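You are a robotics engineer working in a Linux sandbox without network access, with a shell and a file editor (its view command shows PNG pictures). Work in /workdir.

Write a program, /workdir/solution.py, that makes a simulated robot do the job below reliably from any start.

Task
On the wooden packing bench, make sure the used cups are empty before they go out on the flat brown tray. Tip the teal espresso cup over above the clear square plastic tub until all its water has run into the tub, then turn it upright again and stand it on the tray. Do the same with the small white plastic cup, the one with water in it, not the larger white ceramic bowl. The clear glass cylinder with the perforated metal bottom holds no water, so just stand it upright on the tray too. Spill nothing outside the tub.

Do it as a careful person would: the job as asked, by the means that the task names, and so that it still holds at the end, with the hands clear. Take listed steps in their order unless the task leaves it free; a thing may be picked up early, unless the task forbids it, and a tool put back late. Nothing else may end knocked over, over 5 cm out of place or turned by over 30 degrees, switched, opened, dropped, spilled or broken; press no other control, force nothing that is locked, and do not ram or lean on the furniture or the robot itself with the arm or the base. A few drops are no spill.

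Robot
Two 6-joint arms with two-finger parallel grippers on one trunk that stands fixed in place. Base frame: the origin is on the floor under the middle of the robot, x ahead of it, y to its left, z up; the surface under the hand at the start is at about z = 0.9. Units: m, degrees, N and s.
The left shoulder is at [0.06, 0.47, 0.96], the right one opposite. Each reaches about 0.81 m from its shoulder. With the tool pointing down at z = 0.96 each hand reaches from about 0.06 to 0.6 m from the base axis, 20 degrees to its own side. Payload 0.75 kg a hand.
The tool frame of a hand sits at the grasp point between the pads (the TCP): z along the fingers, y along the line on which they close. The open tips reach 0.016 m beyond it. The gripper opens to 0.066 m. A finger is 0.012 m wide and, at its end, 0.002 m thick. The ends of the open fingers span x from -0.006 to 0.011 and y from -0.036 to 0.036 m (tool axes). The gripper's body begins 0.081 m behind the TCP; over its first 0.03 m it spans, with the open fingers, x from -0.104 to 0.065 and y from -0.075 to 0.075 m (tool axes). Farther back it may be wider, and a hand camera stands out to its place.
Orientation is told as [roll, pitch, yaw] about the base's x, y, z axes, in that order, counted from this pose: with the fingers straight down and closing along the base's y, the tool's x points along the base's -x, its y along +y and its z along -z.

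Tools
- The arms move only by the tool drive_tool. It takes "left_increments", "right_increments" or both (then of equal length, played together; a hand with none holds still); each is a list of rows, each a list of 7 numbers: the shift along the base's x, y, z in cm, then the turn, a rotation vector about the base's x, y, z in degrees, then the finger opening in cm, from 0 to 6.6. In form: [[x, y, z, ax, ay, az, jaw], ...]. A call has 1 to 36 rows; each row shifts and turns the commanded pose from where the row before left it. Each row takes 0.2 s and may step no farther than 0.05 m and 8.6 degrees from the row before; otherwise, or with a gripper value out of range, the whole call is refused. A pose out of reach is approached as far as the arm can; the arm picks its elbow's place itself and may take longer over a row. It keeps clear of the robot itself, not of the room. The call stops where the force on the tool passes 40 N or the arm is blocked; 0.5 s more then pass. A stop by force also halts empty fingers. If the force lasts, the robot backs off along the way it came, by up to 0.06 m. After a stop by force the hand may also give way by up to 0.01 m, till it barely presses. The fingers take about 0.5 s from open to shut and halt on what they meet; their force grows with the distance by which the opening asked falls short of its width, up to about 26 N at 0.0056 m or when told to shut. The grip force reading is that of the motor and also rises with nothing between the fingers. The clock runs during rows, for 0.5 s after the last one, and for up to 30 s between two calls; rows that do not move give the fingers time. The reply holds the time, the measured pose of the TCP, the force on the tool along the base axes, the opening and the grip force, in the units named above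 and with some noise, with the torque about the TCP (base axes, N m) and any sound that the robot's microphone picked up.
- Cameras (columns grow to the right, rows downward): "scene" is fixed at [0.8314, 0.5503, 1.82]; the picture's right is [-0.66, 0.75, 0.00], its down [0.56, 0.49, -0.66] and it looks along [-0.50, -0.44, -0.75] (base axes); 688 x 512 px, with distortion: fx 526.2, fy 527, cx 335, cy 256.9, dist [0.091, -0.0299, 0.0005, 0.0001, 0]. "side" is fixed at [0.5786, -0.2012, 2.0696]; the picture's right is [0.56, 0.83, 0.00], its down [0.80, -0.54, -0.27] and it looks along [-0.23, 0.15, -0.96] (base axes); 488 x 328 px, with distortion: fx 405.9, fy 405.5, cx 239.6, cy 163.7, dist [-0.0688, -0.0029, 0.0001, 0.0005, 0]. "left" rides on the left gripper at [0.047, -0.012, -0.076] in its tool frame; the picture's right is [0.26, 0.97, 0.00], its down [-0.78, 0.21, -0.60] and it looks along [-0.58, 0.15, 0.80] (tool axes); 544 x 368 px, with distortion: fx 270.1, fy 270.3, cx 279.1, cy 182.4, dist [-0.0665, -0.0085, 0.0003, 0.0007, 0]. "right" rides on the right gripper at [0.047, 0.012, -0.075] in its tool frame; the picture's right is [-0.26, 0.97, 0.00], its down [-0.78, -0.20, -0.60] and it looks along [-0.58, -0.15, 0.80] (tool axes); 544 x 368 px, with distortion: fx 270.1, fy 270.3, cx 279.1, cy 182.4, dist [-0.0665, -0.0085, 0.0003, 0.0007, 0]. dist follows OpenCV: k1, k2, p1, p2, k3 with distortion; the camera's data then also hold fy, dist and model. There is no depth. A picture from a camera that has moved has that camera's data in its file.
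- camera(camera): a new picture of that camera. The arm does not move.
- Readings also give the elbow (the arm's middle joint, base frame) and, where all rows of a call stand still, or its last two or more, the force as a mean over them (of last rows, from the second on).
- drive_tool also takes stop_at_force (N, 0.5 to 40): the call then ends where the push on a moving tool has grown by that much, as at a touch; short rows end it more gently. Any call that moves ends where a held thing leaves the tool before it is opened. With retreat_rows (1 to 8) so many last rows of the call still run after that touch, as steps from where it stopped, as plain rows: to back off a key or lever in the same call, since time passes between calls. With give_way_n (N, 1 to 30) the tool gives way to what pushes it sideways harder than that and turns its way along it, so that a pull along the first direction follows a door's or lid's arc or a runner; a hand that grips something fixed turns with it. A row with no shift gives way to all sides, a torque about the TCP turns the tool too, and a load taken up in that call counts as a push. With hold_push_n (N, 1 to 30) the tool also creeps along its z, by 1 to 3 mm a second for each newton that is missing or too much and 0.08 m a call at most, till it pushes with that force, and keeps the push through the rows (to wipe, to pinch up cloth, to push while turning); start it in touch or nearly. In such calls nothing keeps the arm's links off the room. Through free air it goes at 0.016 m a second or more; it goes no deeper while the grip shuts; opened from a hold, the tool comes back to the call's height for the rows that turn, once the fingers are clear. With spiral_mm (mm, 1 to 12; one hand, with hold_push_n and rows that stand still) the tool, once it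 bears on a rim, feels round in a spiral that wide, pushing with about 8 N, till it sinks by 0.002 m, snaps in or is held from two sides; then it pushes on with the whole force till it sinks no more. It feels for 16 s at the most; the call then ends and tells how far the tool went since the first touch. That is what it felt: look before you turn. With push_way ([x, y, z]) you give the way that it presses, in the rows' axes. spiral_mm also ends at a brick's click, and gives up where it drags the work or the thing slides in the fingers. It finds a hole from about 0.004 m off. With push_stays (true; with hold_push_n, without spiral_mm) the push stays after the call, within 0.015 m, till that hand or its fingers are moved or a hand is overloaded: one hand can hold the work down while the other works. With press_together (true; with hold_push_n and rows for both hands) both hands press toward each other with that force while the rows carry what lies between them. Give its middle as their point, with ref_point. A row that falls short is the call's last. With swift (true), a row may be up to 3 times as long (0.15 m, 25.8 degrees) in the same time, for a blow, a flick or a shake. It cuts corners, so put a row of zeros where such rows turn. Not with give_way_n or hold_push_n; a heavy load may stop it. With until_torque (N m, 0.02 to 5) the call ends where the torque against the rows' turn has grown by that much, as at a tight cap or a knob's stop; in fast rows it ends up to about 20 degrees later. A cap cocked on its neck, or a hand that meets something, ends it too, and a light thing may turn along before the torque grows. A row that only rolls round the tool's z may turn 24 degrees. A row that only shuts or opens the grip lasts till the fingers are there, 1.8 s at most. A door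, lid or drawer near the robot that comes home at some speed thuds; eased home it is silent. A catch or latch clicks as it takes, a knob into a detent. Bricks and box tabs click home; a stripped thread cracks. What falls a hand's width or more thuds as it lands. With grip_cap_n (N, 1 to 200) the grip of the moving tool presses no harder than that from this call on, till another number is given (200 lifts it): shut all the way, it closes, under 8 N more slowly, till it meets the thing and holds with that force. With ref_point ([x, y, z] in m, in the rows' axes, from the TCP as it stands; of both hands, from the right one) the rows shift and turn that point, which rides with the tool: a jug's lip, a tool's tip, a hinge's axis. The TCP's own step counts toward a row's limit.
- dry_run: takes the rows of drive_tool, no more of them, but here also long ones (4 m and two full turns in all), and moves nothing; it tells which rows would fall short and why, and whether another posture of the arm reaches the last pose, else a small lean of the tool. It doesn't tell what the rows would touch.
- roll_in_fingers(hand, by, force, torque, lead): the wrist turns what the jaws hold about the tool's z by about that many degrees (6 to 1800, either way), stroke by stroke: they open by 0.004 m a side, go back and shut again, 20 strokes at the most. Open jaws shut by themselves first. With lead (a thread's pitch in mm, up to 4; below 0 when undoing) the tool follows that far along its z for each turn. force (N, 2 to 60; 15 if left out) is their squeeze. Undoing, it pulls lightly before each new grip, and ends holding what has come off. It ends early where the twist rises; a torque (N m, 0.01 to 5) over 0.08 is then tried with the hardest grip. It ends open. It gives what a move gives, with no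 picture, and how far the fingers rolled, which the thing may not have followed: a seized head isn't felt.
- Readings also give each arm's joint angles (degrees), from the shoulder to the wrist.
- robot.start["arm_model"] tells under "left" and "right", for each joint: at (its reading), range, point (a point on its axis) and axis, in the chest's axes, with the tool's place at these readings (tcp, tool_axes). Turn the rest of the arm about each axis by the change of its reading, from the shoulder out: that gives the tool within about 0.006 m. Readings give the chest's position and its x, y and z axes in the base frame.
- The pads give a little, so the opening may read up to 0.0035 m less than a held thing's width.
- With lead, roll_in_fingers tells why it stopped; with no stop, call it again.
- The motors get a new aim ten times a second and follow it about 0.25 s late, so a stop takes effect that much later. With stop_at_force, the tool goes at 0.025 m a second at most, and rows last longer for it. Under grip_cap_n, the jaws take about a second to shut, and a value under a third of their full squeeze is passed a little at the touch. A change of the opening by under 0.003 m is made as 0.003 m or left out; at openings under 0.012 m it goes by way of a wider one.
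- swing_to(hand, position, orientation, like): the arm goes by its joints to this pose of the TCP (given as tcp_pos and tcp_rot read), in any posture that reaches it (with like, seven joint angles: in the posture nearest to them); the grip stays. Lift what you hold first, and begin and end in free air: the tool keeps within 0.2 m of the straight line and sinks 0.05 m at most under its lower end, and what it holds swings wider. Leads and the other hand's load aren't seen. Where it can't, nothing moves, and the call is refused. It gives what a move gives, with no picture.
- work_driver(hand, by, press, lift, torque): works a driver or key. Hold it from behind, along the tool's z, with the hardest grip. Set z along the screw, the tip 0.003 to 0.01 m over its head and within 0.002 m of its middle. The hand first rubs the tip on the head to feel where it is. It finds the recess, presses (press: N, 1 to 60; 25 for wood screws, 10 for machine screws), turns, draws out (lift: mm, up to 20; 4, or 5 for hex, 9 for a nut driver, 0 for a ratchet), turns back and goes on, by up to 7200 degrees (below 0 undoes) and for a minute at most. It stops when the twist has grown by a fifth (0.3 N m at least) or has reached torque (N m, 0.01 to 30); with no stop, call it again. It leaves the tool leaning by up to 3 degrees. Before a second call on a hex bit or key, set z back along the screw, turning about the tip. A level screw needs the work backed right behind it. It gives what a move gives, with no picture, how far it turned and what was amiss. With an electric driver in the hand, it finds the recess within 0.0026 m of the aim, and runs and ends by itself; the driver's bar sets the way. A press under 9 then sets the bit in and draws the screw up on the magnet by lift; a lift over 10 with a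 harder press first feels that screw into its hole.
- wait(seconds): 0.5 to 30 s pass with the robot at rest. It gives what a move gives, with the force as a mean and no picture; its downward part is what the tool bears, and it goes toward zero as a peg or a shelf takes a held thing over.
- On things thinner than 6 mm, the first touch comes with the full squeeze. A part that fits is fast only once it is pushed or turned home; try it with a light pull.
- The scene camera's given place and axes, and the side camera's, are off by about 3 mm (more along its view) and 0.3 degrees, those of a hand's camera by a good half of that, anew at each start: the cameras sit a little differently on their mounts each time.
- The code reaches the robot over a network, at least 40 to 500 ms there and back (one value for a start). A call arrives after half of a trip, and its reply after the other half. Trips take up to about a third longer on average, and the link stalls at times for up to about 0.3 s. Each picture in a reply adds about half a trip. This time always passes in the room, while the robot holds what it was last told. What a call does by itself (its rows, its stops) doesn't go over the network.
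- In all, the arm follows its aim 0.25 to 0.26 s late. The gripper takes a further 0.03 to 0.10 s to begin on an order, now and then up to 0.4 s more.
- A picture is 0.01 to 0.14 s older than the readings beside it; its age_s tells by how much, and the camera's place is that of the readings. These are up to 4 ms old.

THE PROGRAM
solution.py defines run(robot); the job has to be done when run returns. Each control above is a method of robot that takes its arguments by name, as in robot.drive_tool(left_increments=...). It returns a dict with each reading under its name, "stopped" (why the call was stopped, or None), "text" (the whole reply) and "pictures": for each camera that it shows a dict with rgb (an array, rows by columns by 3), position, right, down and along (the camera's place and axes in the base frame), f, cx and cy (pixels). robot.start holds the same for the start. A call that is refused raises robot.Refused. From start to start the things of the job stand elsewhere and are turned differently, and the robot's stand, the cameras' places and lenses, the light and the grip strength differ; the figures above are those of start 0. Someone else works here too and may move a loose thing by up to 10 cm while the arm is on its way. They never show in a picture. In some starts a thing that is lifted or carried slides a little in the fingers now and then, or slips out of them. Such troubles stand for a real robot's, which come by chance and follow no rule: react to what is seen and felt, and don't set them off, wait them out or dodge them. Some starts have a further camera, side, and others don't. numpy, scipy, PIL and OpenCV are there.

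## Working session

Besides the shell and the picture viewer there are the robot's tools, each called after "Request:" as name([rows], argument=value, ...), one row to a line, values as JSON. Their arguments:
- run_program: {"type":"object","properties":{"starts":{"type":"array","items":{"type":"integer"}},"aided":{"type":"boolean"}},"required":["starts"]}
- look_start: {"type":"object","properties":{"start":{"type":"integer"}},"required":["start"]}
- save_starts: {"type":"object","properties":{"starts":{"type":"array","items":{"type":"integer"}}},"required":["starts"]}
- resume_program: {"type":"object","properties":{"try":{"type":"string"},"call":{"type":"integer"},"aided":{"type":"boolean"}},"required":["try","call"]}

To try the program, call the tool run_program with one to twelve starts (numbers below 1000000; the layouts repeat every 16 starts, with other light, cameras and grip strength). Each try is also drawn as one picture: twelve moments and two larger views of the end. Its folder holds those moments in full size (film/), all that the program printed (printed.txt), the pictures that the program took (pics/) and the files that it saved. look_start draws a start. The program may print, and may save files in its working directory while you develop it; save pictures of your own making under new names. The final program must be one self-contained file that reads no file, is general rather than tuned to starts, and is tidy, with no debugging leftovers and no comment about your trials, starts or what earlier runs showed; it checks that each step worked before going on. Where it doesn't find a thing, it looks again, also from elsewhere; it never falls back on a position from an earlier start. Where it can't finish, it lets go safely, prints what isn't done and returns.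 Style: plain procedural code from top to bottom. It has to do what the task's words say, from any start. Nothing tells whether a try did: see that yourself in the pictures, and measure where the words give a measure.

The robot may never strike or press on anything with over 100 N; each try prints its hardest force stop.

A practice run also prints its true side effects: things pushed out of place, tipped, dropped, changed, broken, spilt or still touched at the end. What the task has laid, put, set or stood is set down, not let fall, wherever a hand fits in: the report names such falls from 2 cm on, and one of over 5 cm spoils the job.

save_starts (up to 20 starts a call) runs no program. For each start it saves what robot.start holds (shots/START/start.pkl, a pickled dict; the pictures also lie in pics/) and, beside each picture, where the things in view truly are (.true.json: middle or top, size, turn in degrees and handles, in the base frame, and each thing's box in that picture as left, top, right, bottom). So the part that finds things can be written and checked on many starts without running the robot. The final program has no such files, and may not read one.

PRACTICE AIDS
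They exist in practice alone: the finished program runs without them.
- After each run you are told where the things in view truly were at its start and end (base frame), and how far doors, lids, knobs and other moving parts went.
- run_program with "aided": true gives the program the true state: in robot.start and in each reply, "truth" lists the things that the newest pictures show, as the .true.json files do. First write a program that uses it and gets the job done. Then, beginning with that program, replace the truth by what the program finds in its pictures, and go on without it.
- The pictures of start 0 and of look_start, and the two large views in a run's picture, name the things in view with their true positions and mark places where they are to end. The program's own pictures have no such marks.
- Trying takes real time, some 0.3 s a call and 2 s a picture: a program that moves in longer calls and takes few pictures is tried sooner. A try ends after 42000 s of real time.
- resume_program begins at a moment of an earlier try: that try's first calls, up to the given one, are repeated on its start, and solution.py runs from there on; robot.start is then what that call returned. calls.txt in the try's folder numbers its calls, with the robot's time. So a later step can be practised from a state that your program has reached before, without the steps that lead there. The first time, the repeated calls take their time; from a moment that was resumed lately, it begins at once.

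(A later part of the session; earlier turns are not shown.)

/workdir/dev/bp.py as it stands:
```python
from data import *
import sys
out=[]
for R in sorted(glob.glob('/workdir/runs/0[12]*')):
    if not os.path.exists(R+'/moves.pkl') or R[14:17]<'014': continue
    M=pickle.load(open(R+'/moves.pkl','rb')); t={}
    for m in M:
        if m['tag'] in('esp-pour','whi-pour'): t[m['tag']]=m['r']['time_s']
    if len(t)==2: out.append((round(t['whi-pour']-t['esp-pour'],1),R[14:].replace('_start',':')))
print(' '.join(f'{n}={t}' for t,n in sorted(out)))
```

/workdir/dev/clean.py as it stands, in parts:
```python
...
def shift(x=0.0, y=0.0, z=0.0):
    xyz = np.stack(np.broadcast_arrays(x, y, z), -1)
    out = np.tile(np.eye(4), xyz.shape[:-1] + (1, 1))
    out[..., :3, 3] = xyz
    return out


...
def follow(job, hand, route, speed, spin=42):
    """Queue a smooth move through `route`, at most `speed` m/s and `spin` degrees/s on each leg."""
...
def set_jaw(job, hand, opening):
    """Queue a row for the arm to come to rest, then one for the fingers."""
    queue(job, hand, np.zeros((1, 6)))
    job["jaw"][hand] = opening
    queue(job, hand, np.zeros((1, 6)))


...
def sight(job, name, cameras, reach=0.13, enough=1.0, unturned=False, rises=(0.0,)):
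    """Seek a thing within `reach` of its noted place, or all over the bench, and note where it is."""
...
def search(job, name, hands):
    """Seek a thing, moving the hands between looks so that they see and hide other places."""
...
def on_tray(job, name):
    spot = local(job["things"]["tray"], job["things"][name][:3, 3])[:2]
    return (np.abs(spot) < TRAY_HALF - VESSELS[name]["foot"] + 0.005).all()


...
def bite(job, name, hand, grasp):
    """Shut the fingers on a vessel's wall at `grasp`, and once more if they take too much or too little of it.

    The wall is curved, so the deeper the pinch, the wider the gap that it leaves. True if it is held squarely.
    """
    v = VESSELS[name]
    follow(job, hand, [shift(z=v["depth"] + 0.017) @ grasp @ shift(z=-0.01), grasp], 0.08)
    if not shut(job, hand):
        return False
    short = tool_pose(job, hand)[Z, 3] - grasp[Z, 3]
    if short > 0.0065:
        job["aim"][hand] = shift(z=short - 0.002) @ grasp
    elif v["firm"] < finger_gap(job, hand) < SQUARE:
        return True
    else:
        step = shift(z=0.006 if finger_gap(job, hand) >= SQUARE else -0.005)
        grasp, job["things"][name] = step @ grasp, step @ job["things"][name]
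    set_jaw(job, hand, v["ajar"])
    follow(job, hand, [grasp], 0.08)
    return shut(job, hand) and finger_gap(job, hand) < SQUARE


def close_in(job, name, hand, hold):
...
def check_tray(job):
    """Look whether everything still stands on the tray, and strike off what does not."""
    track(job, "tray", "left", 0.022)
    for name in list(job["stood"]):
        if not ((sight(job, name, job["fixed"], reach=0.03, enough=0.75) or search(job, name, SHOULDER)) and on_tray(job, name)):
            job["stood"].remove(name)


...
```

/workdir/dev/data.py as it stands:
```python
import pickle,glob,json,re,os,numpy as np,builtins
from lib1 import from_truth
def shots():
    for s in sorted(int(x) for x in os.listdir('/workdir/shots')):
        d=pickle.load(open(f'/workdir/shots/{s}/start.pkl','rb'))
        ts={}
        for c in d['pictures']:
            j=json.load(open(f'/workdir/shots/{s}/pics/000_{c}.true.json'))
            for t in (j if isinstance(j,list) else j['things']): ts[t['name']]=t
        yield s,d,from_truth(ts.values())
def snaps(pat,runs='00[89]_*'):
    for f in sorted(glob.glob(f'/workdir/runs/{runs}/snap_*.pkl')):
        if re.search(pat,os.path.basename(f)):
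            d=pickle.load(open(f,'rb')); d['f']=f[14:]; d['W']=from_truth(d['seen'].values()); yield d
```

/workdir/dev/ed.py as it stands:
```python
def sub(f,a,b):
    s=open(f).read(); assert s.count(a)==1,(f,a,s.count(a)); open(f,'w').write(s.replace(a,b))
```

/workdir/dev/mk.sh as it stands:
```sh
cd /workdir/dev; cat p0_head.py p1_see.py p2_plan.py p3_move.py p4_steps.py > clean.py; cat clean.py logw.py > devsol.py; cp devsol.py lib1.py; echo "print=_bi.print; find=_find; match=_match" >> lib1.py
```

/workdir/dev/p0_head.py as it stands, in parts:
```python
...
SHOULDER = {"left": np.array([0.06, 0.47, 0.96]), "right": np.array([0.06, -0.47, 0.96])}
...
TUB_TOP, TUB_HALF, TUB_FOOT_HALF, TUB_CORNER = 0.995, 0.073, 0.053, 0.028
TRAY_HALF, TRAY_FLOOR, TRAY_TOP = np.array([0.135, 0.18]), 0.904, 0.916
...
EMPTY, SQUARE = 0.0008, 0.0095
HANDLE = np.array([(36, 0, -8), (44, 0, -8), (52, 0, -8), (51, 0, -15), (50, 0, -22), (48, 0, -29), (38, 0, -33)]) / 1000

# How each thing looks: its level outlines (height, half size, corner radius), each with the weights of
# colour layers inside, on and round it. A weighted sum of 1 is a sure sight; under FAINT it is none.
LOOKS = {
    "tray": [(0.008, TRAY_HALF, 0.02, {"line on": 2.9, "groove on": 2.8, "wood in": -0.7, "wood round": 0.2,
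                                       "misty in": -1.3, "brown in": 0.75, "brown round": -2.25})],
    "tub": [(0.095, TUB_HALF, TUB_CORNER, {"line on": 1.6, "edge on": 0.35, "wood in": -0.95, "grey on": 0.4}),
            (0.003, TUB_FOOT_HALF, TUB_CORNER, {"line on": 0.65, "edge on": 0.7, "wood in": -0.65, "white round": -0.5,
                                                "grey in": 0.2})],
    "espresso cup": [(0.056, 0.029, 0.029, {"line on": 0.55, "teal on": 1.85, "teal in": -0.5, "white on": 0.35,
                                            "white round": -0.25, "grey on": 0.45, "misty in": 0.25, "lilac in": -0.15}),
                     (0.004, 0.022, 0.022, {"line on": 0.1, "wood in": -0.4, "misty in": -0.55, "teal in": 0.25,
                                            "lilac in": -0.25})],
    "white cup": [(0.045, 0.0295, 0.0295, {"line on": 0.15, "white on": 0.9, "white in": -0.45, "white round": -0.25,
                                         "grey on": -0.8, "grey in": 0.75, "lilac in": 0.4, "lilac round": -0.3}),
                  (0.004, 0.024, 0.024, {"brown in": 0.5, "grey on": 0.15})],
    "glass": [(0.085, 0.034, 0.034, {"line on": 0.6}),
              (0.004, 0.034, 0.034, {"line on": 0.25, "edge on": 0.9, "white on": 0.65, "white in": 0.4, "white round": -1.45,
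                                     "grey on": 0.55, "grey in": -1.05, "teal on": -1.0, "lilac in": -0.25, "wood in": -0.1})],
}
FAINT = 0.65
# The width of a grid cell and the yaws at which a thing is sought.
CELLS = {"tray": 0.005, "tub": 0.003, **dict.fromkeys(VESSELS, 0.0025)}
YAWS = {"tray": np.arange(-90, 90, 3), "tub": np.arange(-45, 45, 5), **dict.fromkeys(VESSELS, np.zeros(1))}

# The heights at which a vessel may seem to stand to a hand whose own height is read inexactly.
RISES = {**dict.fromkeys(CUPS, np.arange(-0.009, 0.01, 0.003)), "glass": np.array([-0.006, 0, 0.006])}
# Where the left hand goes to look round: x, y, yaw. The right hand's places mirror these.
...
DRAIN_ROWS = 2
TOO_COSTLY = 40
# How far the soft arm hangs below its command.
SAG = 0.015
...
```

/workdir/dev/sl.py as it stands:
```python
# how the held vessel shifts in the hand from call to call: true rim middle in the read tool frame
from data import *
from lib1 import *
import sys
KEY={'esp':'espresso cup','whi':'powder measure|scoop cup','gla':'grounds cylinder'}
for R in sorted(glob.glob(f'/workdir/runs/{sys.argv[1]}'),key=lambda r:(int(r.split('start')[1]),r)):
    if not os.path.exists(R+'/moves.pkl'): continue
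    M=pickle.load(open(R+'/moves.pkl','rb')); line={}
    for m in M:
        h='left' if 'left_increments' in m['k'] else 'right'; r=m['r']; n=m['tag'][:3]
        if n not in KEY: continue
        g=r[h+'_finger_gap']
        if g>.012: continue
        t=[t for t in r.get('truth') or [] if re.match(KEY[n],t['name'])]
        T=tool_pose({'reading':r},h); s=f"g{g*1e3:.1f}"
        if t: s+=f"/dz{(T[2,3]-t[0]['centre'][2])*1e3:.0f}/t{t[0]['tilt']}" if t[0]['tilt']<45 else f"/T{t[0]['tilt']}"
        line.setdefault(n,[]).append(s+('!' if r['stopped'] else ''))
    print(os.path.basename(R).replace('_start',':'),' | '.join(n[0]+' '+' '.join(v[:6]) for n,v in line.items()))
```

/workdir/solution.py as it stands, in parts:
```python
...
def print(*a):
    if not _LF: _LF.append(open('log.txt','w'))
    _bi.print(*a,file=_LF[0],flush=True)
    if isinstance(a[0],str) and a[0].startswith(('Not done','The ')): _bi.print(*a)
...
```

```bash
cd /workdir/dev; python3 sl.py '026*'; python3 bp.py | tr ' ' '\n' | grep 026 | tr '\n' ' '; echo; cd ../runs; cat 026*/printed.txt; grep -l "out of reach" 026*/log.txt; grep -c None 026*/log.txt | tr '\n' ' '; for s in 199 203; do echo == $s; cut -c1-330 026_start$s/log.txt | grep -E "rows|None|hand" | sed 's/closein-closein/ci/; s/F \[[^]]*\] //' | cut -c1-200; done
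```

```text
026:192 e g7.2/dz20/t6 g6.9/dz17/t8 g6.8/T109 g6.8/dz21/t6 | w g6.0/dz17/t0 g6.0/dz18/t1 g5.6/T115 g5.3/dz19/t6 | g g2.7/dz15/t6 g2.7/dz15/t5
026:193 e g6.0/dz22/t3 g6.0/dz24/t2 g5.6/T114 g5.6/dz23/t3 | w g5.2/dz18/t5 g5.2/dz19/t4 g4.8/T113 g4.8/dz20/t3 | g g3.2/dz14/t6 g3.2/dz14/t6
026:195 e g7.5/dz20/t1 g6.3/dz23/t6 g6.1/T110 g6.0/dz26/t8 | w g3.7/dz16/t2 g3.7/dz15/t2 g3.6/T115 g3.4/dz17/t2 | g g2.9/dz15/t3 g2.9/dz14/t4
026:196 e g7.8/dz11/t9 g7.0/dz16/t8 g7.0/T109 g7.0/dz10/t11 | w g6.1/dz5/t13 g5.5/dz9/t10 g5.5/T106 g5.5/dz8/t11 | g g4.1/dz12/t9 g4.1/dz12/t8
026:198 e g7.9/dz11/t3 g7.9/dz18/t4 g7.9/T118 g7.9/dz16/t1 | w g2.9/dz19/t1 g5.4/dz14/t1 g4.5/dz18/t3 g4.3/T119 g4.3/dz14/t6 | g g3.2/dz20/t7 g3.2/dz19/t7
026:199 e g10.1/dz21/t8 g10.1/dz20/t9 g8.3/dz24/t9 g7.6/dz31/t7 g7.6/T108 g7.6/dz27/t9 | w g6.1/dz17/t2 g5.8/dz13/t4 g5.8/T113 g5.0/dz18/t7 | g g2.5/dz16/t4 g2.5/dz16/t3
026:200 e g5.1/dz24/t6 g5.1/dz19/t8 g5.1/T110 g4.9/dz22/t7 | w g4.6/dz21/t0 g4.3/dz19/t5 g4.3/T116 g4.3/dz23/t4 | g g2.4/dz23/t0 g2.4/dz23/t1
026:202 e g6.6/dz23/t3 g6.6/dz24/t4 g5.6/T109 g5.3/dz22/t10 | w g6.3/dz15/t7 g5.9/dz13/t6 g5.9/T112 g5.6/dz20/t4 | g g3.2/dz19/t4 g2.4/dz24/t2
026:203 e g7.0/dz17/t6 g6.7/dz24/t2 g6.4/T114 g6.4/dz18/t6 | w g5.5/dz10/t4 g5.2/dz9/t2 g4.3/T113 g3.8/dz13/t8 | g g3.5/dz14/t7 g0.0/dz98/t0! g0.0/dz209/t0 g4.6/dz17/t4 g4.6/dz17/t3
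026:205 e g7.7/dz19/t5 g6.7/dz19/t7 g6.7/T112 g6.5/dz22/t4 | w g6.0/dz15/t3 g6.0/dz12/t5 g6.0/T113 g6.0/dz15/t4 | g g3.7/dz18/t3 g3.7/dz17/t3
026:206 e g5.6/dz18/t5 g5.6/dz17/t8 g5.6/T113 g4.8/dz21/t7 | w g6.0/dz18/t2 g6.0/dz16/t4 g5.8/T115 g5.6/dz18/t6 | g g2.4/dz14/t4 g2.2/dz16/t3
026:207 e g5.4/dz15/t13 g5.4/dz16/t13 g5.4/T104 g5.4/dz20/t11 | w g6.1/dz18/t1 g5.4/dz21/t3 g5.4/T117 g5.4/dz21/t5 | g g4.4/dz23/t0 g4.1/dz24/t3
026:203=22.0 026:202=22.6 026:193=23.5 026:206=23.5 026:195=23.6 026:196=24.7 026:200=25.2 026:205=25.3 026:198=25.4 026:192=26.2 026:207=26.3 026:199=28.5 
026_start192/log.txt:0 026_start193/log.txt:0 026_start195/log.txt:0 026_start196/log.txt:0 026_start198/log.txt:0 026_start199/log.txt:0 026_start200/log.txt:0 026_start202/log.txt:0 026_start203/log.txt:0 026_start205/log.txt:0 026_start206/log.txt:0 026_start207/log.txt:0 == 199
1 esp-ci rows9S t 4.9 right [0.2909, -0.3024, 1.002] [-11.3, -44.0, 85.3] lag [-1. -1.  6.] gap 0.0338 [11.0, -29.6, 0.0, 140.5, 48.8, 53.0, -94.8]  
   find espresso cup hand 0.035 top [1.76] (array([ 0.334, -0.272,  0.962]), -20) ('err', array([ 3., -1.,  6.]), 0)
4 esp-ci rows9 t 9.8 right [0.3058, -0.2636, 0.9532] [-11.4, -44.3, 85.4] lag [-1. -0.  4.] gap 0.0101 [20.6, -18.4, 0.0, 142.9, 59.7, 38.2, -103.5]  
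5 esp-ci rows7 t 13.0 right [0.3044, -0.2651, 0.9517] [-10.4, -43.6, 84.7] lag [-2. -2. -3.] gap 0.0101 [20.6, -18.4, 0.0, 142.8, 58.2, 38.6, -101.9]  
6 esp-ci-withdraw rows7 t 15.6 right [0.2938, -0.2924, 1.0343] [-8.8, -43.3, 83.9] lag [-2.  0. -8.] gap 0.0338 [13.8, -29.7, 0.0, 133.6, 43.9, 57.6, -84.9]  
9 esp-ci rows5S t 19.5 right [0.3162, -0.3229, 0.9972] [-10.6, -44.1, 122.2] lag [-6.  0.  1.] gap 0.0338 [2.3, -6.3, 0.0, 121.3, 43.7, 82.3, -128.7]  
   find espresso cup hand 0.035 top [1.45] (array([ 0.337, -0.277,  0.965]), -5) ('err', array([ 8., -7.,  9.]), 13)
12 esp-ci rows9 t 24.3 right [0.3099, -0.2868, 0.9552] [-12.0, -44.1, 123.4] lag [-0. -1.  5.] gap 0.0083 [9.2, -2.8, 0.0, 126.6, 48.1, 71.6, -131.8]  
13 esp-pour rows12 t 27.7 right [0.4086, -0.0675, 1.0943] [-9.3, -43.5, 110.3] lag [-3. -3. -6.] gap 0.0076 [35.9, 18.3, 0.0, 69.5, 39.9, 71.9, -76.6]  
15 esp-pour rows27 t 35.0 right [0.4298, -0.0921, 1.0576] [30.8, 67.9, -154.0] lag [  1.   4. -19.] gap 0.0076 [65.5, 19.6, 0.0, 89.9, -77.1, 67.6, -87.7]  
16 esp-stand rows21S t 40.3 right [0.422, 0.1179, 0.9999] [-10.4, -42.4, 70.6] lag [ -2.  -3. -13.] gap 0.0076 [59.1, 44.8, 0.0, 42.4, -3.4, 49.5, -6.3]  
18 esp-stand-setdown-withdraw rows13 t 44.9 right [0.4076, 0.0986, 1.0064] [-10.4, -41.3, 70.5] lag [  2.   3. -33.] gap 0.0346 [59.5, 38.2, 0.0, 52.8, -4.2, 46.9, -5.5]  
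   find espresso cup hand 0.035 top [1.83] (array([0.443, 0.116, 0.965]), -60) ('err', array([-4., -5.,  5.]), -1)
20 whi-ci rows8S t 48.6 right [0.4431, -0.2306, 0.9772] [1.1, -35.7, 52.2] lag [ -5.   2. -15.] gap 0.0346 [24.7, 2.2, 0.0, 111.0, 27.6, 38.1, -45.5]  
   find white cup hand 0.035 top [1.39] (array([ 0.485, -0.232,  0.948]), 0) ('err', array([-2., -3.,  3.]), -68)
23 whi-ci rows8 t 53.5 right [0.4595, -0.2115, 0.9399] [0.3, -37.2, 52.4] lag [-3. -0. -1.] gap 0.0061 [26.4, 8.7, 0.0, 111.0, 32.3, 30.1, -50.0]  
24 whi-pour rows10 t 56.6 right [0.4341, -0.0345, 1.0874] [-0.5, -36.7, 28.5] lag [-1. -0. -6.] gap 0.0058 [54.8, 21.9, 0.0, 62.1, -17.7, 63.6, 29.7]  
26 whi-pour rows25 t 63.5 right [0.479, -0.0701, 1.0769] [81.3, 58.9, -5.8] lag [-1.  1. -2.] gap 0.0058 [25.3, 27.1, 0.0, 83.9, 94.4, 66.4, 38.1]  
27 whi-stand rows21S t 68.7 right [0.3181, 0.1379, 0.9942] [0.0, -36.6, 64.0] lag [-3. -1. -8.] gap 0.005 [67.7, 41.0, 0.0, 47.6, -2.7, 55.0, 4.5]  
29 whi-stand-setdown-withdraw rows13 t 73.7 right [0.3105, 0.1171, 0.9998] [-0.1, -35.0, 64.2] lag [  1.   3. -30.] gap 0.0338 [67.5, 35.9, 0.0, 55.0, -2.5, 54.3, 4.2]  
   find white cup hand 0.035 top [1.24] (array([0.338, 0.127, 0.951]), 12) ('err', array([-3.,  0.,  2.]), -74)
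31 gla-gohome rows12S t 78.0 right [0.3003, -0.4684, 1.1567] [0.3, 0.3, 0.0] lag [-0.  1. -2.] gap 0.0338 [0.1, -19.4, 0.0, 91.2, 0.3, 108.5, 0.2]  
32 gla-ci rows5S t 80.1 left [0.3927, 0.4221, 1.0487] [-0.1, -10.3, -0.1] lag [-3.  1.  5.] gap 0.0421 [9.1, -10.9, 0.0, 104.9, -1.5, 76.0, 9.2]  
   find glass hand 0.035 top [1.55] (array([0.405, 0.458, 0.979]), 0) ('err', array([-4., -2., -6.]), 154)
34 gla-ci rows10 t 84.5 left [0.4053, 0.4237, 0.9605] [0.3, -10.4, -0.2] lag [-2. -0.  4.] gap 0.0025 [8.7, -5.1, 0.0, 116.0, -2.1, 58.9, 9.3]  
35 gla-stand rows7 t 87.0 left [0.3783, 0.2875, 1.019] [0.0, -9.8, -24.0] lag [-2.  1.  0.] gap 0.0025 [30.5, -4.3, 0.0, 103.4, -1.2, 71.2, 6.7]  
37 gla-stand-setdown-withdraw rows14 t 91.9 left [0.3741, 0.2913, 1.0569] [0.3, -8.5, -24.3] lag [  1.   1. -13.] gap 0.0425 [30.3, -5.1, 0.0, 97.0, -1.2, 79.8, 6.1]  
   find glass hand 0.035 top [1.13] (array([0.389, 0.317, 0.985]), -24) ('err', array([-2., -0., -4.]), 145)
39 gohome rows6S t 95.0 left [0.3043, 0.4687, 1.1526] [0.0, 1.2, 0.1] lag [ 4. -1. -5.] gap 0.0425 [0.3, -18.3, 0.0, 91.1, 0.0, 108.5, 0.3]  
== 203
1 esp-ci rows9S t 4.8 right [0.3417, -0.3406, 1.0071] [-10.2, -30.5, -84.7] lag [-3. -4.  1.] gap 0.0339 [37.0, 6.8, 0.0, 97.6, -19.7, 100.9, 125.1]  
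   find espresso cup hand 0.035 top [1.9] (array([ 0.301, -0.364,  0.956]), 75) ('err', array([-8.,  6.,  0.]), 2)
4 esp-ci rows9 t 8.0 right [0.3279, -0.3654, 0.9465] [-10.0, -30.4, -84.9] lag [-1.  1.  0.] gap 0.007 [35.2, 6.2, 0.0, 110.7, -20.2, 88.4, 127.9]  
5 esp-pour rows28 t 14.2 right [0.4164, -0.1027, 1.093] [-7.8, -29.7, 114.5] lag [-1. -2. -7.] gap 0.0067 [35.6, 20.6, 0.0, 60.7, 27.2, 84.5, -76.1]  
7 esp-pour rows25 t 19.9 right [0.4295, -0.1324, 1.0739] [66.6, 79.6, -124.7] lag [-0. -1. -3.] gap 0.0064 [65.2, 18.1, 0.0, 99.4, -92.5, 76.4, -72.3]  
8 esp-stand rows19S t 24.6 right [0.3871, 0.0733, 0.9964] [-8.8, -28.7, 71.0] lag [ -2.  -3. -12.] gap 0.0064 [60.0, 39.1, 0.0, 48.1, -3.9, 63.2, -8.0]  
11 esp-stand-setdown-withdraw rows13 t 28.2 right [0.3773, 0.0573, 1.0097] [-8.7, -27.1, 71.0] lag [  2.  -1. -32.] gap 0.0336 [60.1, 35.3, 0.0, 51.9, -4.0, 64.9, -8.0]  
   find espresso cup hand 0.035 top [1.94] (array([0.409, 0.065, 0.956]), -128) ('err', array([-1., -9., -4.]), 9)
13 whi-ci rows8S t 30.6 right [0.3569, -0.2483, 0.9901] [0.3, -29.0, 45.0] lag [-2.  1. -6.] gap 0.0336 [33.6, -12.5, 0.0, 122.2, 8.7, 42.3, -16.5]  
   find white cup hand 0.035 top [1.25] (array([ 0.404, -0.255,  0.936]), 0) ('err', array([ 1., -3., -9.]), -69)
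16 whi-ci rows9 t 33.8 right [0.3858, -0.2327, 0.9338] [-0.3, -30.7, 45.1] lag [ 1. -2.  4.] gap 0.0055 [33.3, -2.5, 0.0, 124.0, 11.8, 28.9, -20.6]  
17 whi-pour rows10 t 36.4 right [0.4382, -0.0804, 1.0868] [-0.3, -29.6, 20.6] lag [-2. -4. -6.] gap 0.0052 [51.2, 20.1, 0.0, 62.4, -15.6, 72.3, 32.1]  
19 whi-pour rows24 t 41.9 right [0.4814, -0.1096, 1.0773] [93.0, 59.8, 15.7] lag [ 0.  1. -2.] gap 0.0043 [19.6, 33.3, 0.0, 77.3, 93.7, 84.5, 38.8]  
20 whi-stand rows21S t 46.7 right [0.2629, 0.0761, 0.9924] [-0.1, -30.3, 66.4] lag [ 2. -3.  0.] gap 0.0038 [70.4, 25.9, 0.0, 71.6, -2.7, 52.4, 5.0]  
23 whi-stand-setdown-withdraw rows13 t 50.4 right [0.253, 0.0572, 0.9936] [-0.1, -27.7, 66.6] lag [  1.  -1. -28.] gap 0.0342 [70.6, 23.0, 0.0, 75.1, -2.4, 54.4, 4.8]  
   find white cup hand 0.035 top [1.22] (array([0.281, 0.064, 0.945]), 22) ('err', array([ 2., -9., -4.]), -67)
25 gla-gohome rows11S t 53.3 right [0.2984, -0.4693, 1.1542] [0.1, 0.2, 0.2] lag [-2.  1. -4.] gap 0.0342 [0.1, -20.0, 0.0, 92.2, 0.1, 108.0, -0.1]  
26 gla-ci rows4 t 54.7 left [0.3076, 0.4523, 1.0422] [0.0, -9.0, -0.2] lag [-1. -1. -2.] gap 0.042 [4.6, -26.8, 0.0, 119.7, -0.7, 78.2, 4.5]  
   find glass hand 0.035 top [1.45] (array([0.31 , 0.487, 0.979]), 0) ('err', array([-10.,  -4.,  -6.]), 43)
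28 gla-ci rows10 t 57.8 left [0.3111, 0.4531, 0.9605] [0.0, -10.5, 0.0] lag [-2.  0.  3.] gap 0.0035 [4.5, -23.9, 0.0, 133.7, -1.0, 59.8, 4.8]  
29 gla-stand rows9 t 60.0 left [0.3107, 0.3588, 1.0403] [0.0, -10.4, -16.1] lag [ -3. 127.  21.] gap 0.0 [25.1, -22.6, 0.0, 117.1, -1.7, 75.3, 9.2] stopped in row 5 (left hand): the held thing left th
30 gla-letgo-withdraw rows6 t 61.8 left [0.3021, 0.3616, 1.151] [-0.1, -10.7, -15.8] lag [-1.  1. -1.] gap 0.0 [25.4, -22.2, 0.0, 95.3, -1.7, 96.4, 9.2]  
34 gla-ci rows5 t 63.8 left [0.3031, 0.4234, 1.0421] [0.0, -9.2, -0.5] lag [ 2.  0. -2.] gap 0.0423 [12.4, -27.1, 0.0, 119.9, -1.9, 78.2, 12.1]  
   find glass hand 0.035 top [1.31] (array([0.302, 0.457, 0.979]), 0) ('err', array([-3., -3., -6.]), 24)
36 gla-ci rows10 t 66.9 left [0.304, 0.4243, 0.9617] [-0.2, -10.7, -0.1] lag [-1.  1.  5.] gap 0.0046 [12.2, -24.7, 0.0, 134.1, -2.3, 60.2, 13.0]  
37 gla-stand rows8S t 69.1 left [0.312, 0.2383, 1.0169] [-0.1, -9.5, -36.9] lag [-2.  6. -2.] gap 0.0046 [43.1, -8.5, 0.0, 108.4, -1.0, 70.7, 6.5]  
40 gla-stand-setdown-withdraw rows14 t 73.0 left [0.3096, 0.2364, 1.0587] [0.3, -8.6, -37.4] lag [  2.  -0. -12.] gap 0.0415 [43.9, -8.9, 0.0, 100.7, -1.3, 79.7, 6.6]  
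   find glass hand 0.035 top [1.08] (array([0.332, 0.258, 0.985]), -38) ('err', array([-2.,  2., -4.]), 28)
42 gohome rows6S t 74.9 left [0.3031, 0.4712, 1.1572] [-0.3, 0.1, -0.1] lag [ 3.  1. -1.] gap 0.0415 [-0.5, -19.0, 0.0, 90.8, 0.3, 108.4, -0.5]  
```

```bash
cd /workdir/dev; python3 sl.py '0[12]*' 2>/dev/null | awk -F'[: ]' '($2%16==7 || $2%16==15){print}' | cut -c1-110; cat > /tmp/e.py <<'E'
from ed import sub
sub('p4_steps.py','''    set_jaw(job, hand, v["ajar"])
    follow(job, hand, [grasp], 0.08)
''','''    set_jaw(job, hand, v["ajar"])
    # The joints stick, so a height is only met again when the hand comes down to it from above.
    for goal in (shift(z=0.012) @ grasp, grasp):
        follow(job, hand, [goal], 0.08)
''')
E
PYTHONPATH=. python3 /tmp/e.py; sh mk.sh; cp clean.py ../solution.py; python3 mock.py 0 1 7; python3 mock.py fuzz $(seq 0 30) | grep -v "\[\]$"; python3 -m pyflakes clean.py; wc clean.py; awk 'length>125' clean.py
```

```text
016:7 e g5.5/dz28/t9 g5.5/dz34/t7 g5.5/T113 g5.3/dz28/t10 | w g5.3/dz18/t3 g5.1/dz14/t5 g4.8/T107 g4.6/dz20/t3
013:23 e g7.8/dz24/t9 g5.7/dz28/t10 g5.7/T98 g5.7/T98 g5.7/dz29/t8 g5.7/dz20/t14 | g g2.2/dz41/t1 g2.2/dz41/t2
016:23 e g5.7/dz38/t5 g4.6/dz48/t4 g0.0/dz73/t0! | w g1.6/dz32/t0 g1.9/dz24/t0 g1.6/dz24/t6 g1.6/dz28/t6 g1.6/
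017:23 e g7.3/dz30/t6 g6.2/dz38/t3 g5.9/T107 g5.9/dz31/t7 | w g6.2/dz17/t8 g5.7/dz16/t7 g3.0/T100 g3.0/dz23/t1
023:23 e g8.6/dz22/t10 g0.0/T72! g0.0/T72 g0.0/T72 g0.0/T72 g0.0/T72 | w g5.4/dz23/t4 g6.2/dz20/t3 g6.2/dz17/t
014:103 e g5.7/dz38/t4 g5.7/dz42/t3 g5.6/T103 g5.6/dz37/t5 | w g6.2/dz17/t2 g5.7/dz15/t5 g5.5/T102 g3.4/dz24/t
015:111 e g6.5/dz22/t5 g6.2/dz21/t7 g6.0/T100 g4.9/dz25/t11 g5.7/dz22/t4 g5.7/dz22/t3 | w g4.4/dz28/t1 g4.2/dz
016:127 e g6.3/dz27/t4 g6.2/dz28/t3 g6.0/T110 g6.0/dz32/t2 | w g5.3/dz23/t0 g4.8/dz26/t4 g4.8/T114 g4.8/dz26/t
017:135 e g7.3/dz31/t3 g0.0/T180! | w g3.5/dz28/t6 g5.5/dz20/t6 g5.1 g5.1 g5.1 | g g2.2 g2.2
022:135 e g9.0/dz22/t8 g5.7/dz35/t14 g5.7/T96 g5.7/dz30/t15 | w g6.6/dz14/t3 g0.0/T56! g0.0/T61 g0.0/T61 g0.0/
023:135 e g8.6/dz23/t7 g7.5/dz30/t8 g7.3/T104 g7.3/dz25/t10 | w g5.5/dz18/t2 g5.5/dz14/t3 g5.5/T109 g2.9/dz22/
017:143 e g7.1/dz18/t8 g5.3/dz19/t11 g5.2/T102 g5.2/dz23/t10 | w g5.8/dz19/t1 g3.8/dz24/t7 g3.8/T111 g2.9/dz23
022:167 e g9.6/dz23/t6 g9.0/dz28/t4 g9.0/T106 g8.7/dz23/t7 | w g6.8/dz18/t4 g6.5/dz15/t6 g6.5/T104 g6.5/dz21/t
022:175 e g8.4/dz15/t12 g6.2/dz20/t16 g5.9/T94 g5.9/dz22/t15 | w g4.2/dz15/t3 g3.3/dz18/t5 g2.8/T108 g2.8/dz18
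023:183 e g9.0/dz23/t8 g8.0/dz31/t6 g7.8/T106 g7.8/dz26/t8 | w g6.2/dz16/t4 g5.9/dz14/t5 g5.9/T108 g5.2/dz20/t
023:191 e g7.0/dz16/t11 g5.6/dz17/t13 g5.2/T99 g4.2/dz23/t17 | w g8.6/dz10/t1 g7.2/dz13/t2 g7.0/T113 g7.0/dz13
026:199 e g10.1/dz21/t8 g10.1/dz20/t9 g8.3/dz24/t9 g7.6/dz31/t7 g7.6/T108 g7.6/dz27/t9 | w g6.1/dz17/t2 g5.8/d
026:207 e g5.4/dz15/t13 g5.4/dz16/t13 g5.4/T104 g5.4/dz20/t11 | w g6.1/dz18/t1 g5.4/dz21/t3 g5.4/T117 g5.4/dz2
0 robot s 68 calls 18 cpu 0.8 [('espresso cup', 11), ('white cup', 36)]  []
1 robot s 69 calls 18 cpu 0.8 [('espresso cup', 11), ('white cup', 36)]  []
7 robot s 68 calls 18 cpu 0.9 [('espresso cup', 12), ('white cup', 37)]  []
Not done: the espresso cup has not been emptied into the tub.
Not done: the espresso cup is not seen standing on the tray.
27 robot s 114 calls 35 cpu 2.0 [('white cup', 75)]  ['espresso cup']
  897  5661 43778 clean.py
              (0.004, 0.034, 0.034, {"line on": 0.25, "edge on": 0.9, "white on": 0.65, "white in": 0.4, "white round": -1.45,
                                     "grey on": 0.55, "grey in": -1.05, "teal on": -1.0, "lilac in": -0.25, "wood in": -0.1})],
        if not ((sight(job, name, job["fixed"], reach=0.03, enough=0.75) or search(job, name, SHOULDER)) and on_tray(job, name)):
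python3.13: No module named pyflakes
```

```bash
cd /workdir/dev; cat > /tmp/e.py <<'E'
from ed import sub
s=open('p0_head.py').read()
a=s.index('LOOKS = {'); b=s.index('FAINT = 0.65')
s=s[:a]+'''LOOKS = {
    "tray": [
        (0.008, TRAY_HALF, 0.02, {"line on": 2.9, "groove on": 2.8, "wood in": -0.7, "wood round": 0.2,
                                  "misty in": -1.3, "brown in": 0.75, "brown round": -2.25})],
    "tub": [
        (0.095, TUB_HALF, TUB_CORNER, {"line on": 1.6, "edge on": 0.35, "wood in": -0.95, "grey on": 0.4}),
        (0.003, TUB_FOOT_HALF, TUB_CORNER, {"line on": 0.65, "edge on": 0.7, "wood in": -0.65, "white round": -0.5,
                                            "grey in": 0.2})],
    "espresso cup": [
        (0.056, 0.029, 0.029, {"line on": 0.55, "teal on": 1.85, "teal in": -0.5, "white on": 0.35,
                               "white round": -0.25, "grey on": 0.45, "misty in": 0.25, "lilac in": -0.15}),
        (0.004, 0.022, 0.022, {"line on": 0.1, "wood in": -0.4, "misty in": -0.55, "teal in": 0.25,
                               "lilac in": -0.25})],
    "white cup": [
        (0.045, 0.0295, 0.0295, {"line on": 0.15, "white on": 0.9, "white in": -0.45, "white round": -0.25,
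                                 "grey on": -0.8, "grey in": 0.75, "lilac in": 0.4, "lilac round": -0.3}),
        (0.004, 0.024, 0.024, {"brown in": 0.5, "grey on": 0.15})],
    "glass": [
        (0.085, 0.034, 0.034, {"line on": 0.6}),
        (0.004, 0.034, 0.034, {"line on": 0.25, "edge on": 0.9, "white on": 0.65, "white in": 0.4,
                               "white round": -1.45, "grey on": 0.55, "grey in": -1.05, "teal on": -1.0,
                               "lilac in": -0.25, "wood in": -0.1})],
}
'''+s[b:]
open('p0_head.py','w').write(s)
sub('p0_head.py','''HANDLE = np.array([(36, 0, -8), (44, 0, -8), (52, 0, -8), (51, 0, -15), (50, 0, -22), (48, 0, -29), (38, 0, -33)]) / 1000
''','''# Points along the espresso cup's handle, in the cup's frame.
HANDLE = np.array([(36, 0, -8), (44, 0, -8), (52, 0, -8), (51, 0, -15), (50, 0, -22), (48, 0, -29), (38, 0, -33)]) / 1e3
''')
sub('p0_head.py','''TOO_COSTLY = 40
''','''# A pick-up whose planned cost reaches this is not tried.
TOO_COSTLY = 40
''')
sub('p4_steps.py','''        if not ((sight(job, name, job["fixed"], reach=0.03, enough=0.75) or search(job, name, SHOULDER)) and on_tray(job, name)):
''','''        seen = sight(job, name, job["fixed"], reach=0.03, enough=0.75) or search(job, name, SHOULDER)
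        if not (seen and on_tray(job, name)):
''')
E
cp clean.py /tmp/before.py; PYTHONPATH=. python3 /tmp/e.py; sh mk.sh; python3 - <<'E'
A,B={},{}
exec(open('/tmp/before.py').read(),A); exec(open('/workdir/dev/clean.py').read(),B)
print(str(A['LOOKS'])==str(B['LOOKS']), (A['HANDLE']==B['HANDLE']).all())
import ast,re
src=open('/workdir/dev/clean.py').read(); t=ast.parse(src)
names=[n.name for n in t.body if isinstance(n,ast.FunctionDef)]+[x.id for n in t.body if isinstance(n,ast.Assign) for tg in n.targets for x in ast.walk(tg) if isinstance(x,ast.Name)]
print([n for n in names if len(re.findall(r'\b'+n+r'\b',src))<2])
E
awk 'length>120{print FILENAME": "FNR": "length}' clean.py; cp clean.py ../solution.py; python3 mock.py 0 1 7; sed -n '/^# -* steps/,$p' clean.py | head -60
```

```text
True True
['run']
clean.py: 511: 125
clean.py: 539: 121
clean.py: 566: 125
clean.py: 764: 122
clean.py: 772: 121
0 robot s 71 calls 18 cpu 1.1 [('espresso cup', 14), ('white cup', 40)]  []
1 robot s 69 calls 18 cpu 1.0 [('espresso cup', 11), ('white cup', 36)]  []
7 robot s 68 calls 18 cpu 1.1 [('espresso cup', 12), ('white cup', 36)]  []
# ---------------------------------------------------------------- steps

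def keep_free(job, name):
    """The spots on the tray that the vessels still to come should get."""
    later = list(VESSELS)[list(VESSELS).index(name) + 1:]
    return [nearest_spot(key, job["things"]) for key in later if key in job["things"] and key not in job["stood"]]


def bite(job, name, hand, grasp):
    """Shut the fingers on a vessel's wall at `grasp`, and once more if they take too much or too little of it.

    The wall is curved, so the deeper the pinch, the wider the gap that it leaves. True if it is held squarely.
    """
    v = VESSELS[name]
    follow(job, hand, [shift(z=v["depth"] + 0.017) @ grasp @ shift(z=-0.01), grasp], 0.08)
    if not shut(job, hand):
        return False
    short = tool_pose(job, hand)[Z, 3] - grasp[Z, 3]
    if short > 0.0065:
        job["aim"][hand] = shift(z=short - 0.002) @ grasp
    elif v["firm"] < finger_gap(job, hand) < SQUARE:
        return True
    else:
        step = shift(z=0.006 if finger_gap(job, hand) >= SQUARE else -0.005)
        grasp, job["things"][name] = step @ grasp, step @ job["things"][name]
    set_jaw(job, hand, v["ajar"])
    # The joints stick, so a height is only met again when the hand comes down to it from above.
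    for goal in (shift(z=0.012) @ grasp, grasp):
        follow(job, hand, [goal], 0.08)
    return shut(job, hand) and finger_gap(job, hand) < SQUARE


def close_in(job, name, hand, hold):
    """Pinch a vessel as planned. Returns "held", "moved" if the plan is out of date, or "failed"."""
    things = job["things"]
    planned = dict(things)
    job["jaw"][hand] = VESSELS[name]["ajar"]
    if not travel(job, hand, planned[name] @ hold @ shift(z=hold[Z, 3] - 0.06)):
        withdraw(job, hand, name)
        search(job, name, [hand])
        return "failed"
    if not sight_closely(job, name, hand):
        search(job, name, [hand])
        return "moved" if distance(things[name], planned[name]) > 0.03 else "failed"
    twist = wrap(bearing(things[name][:3, X]) - bearing(planned[name][:3, X]))
    if distance(things[name], planned[name]) > 0.025 or abs(twist) > 25:
        return "moved"
    if name in job["full"] and sight_again(job, "tub") and distance(things["tub"], planned["tub"]) > 0.025:
        return "moved"
    # A pinch holds better too deep than too shallow, so a rim that seems high is only half believed.
    things[name][Z, 3] -= max(rise_of(job, name), 0) / 2
    if bite(job, name, hand, shift(*(things[name] - planned[name])[:3, 3]) @ planned[name] @ hold):
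        return "held"
    job["misses"][name] += 1
    withdraw(job, hand, name)
    search(job, name, [hand])
    return "failed"


def pick_up(job, name):
```

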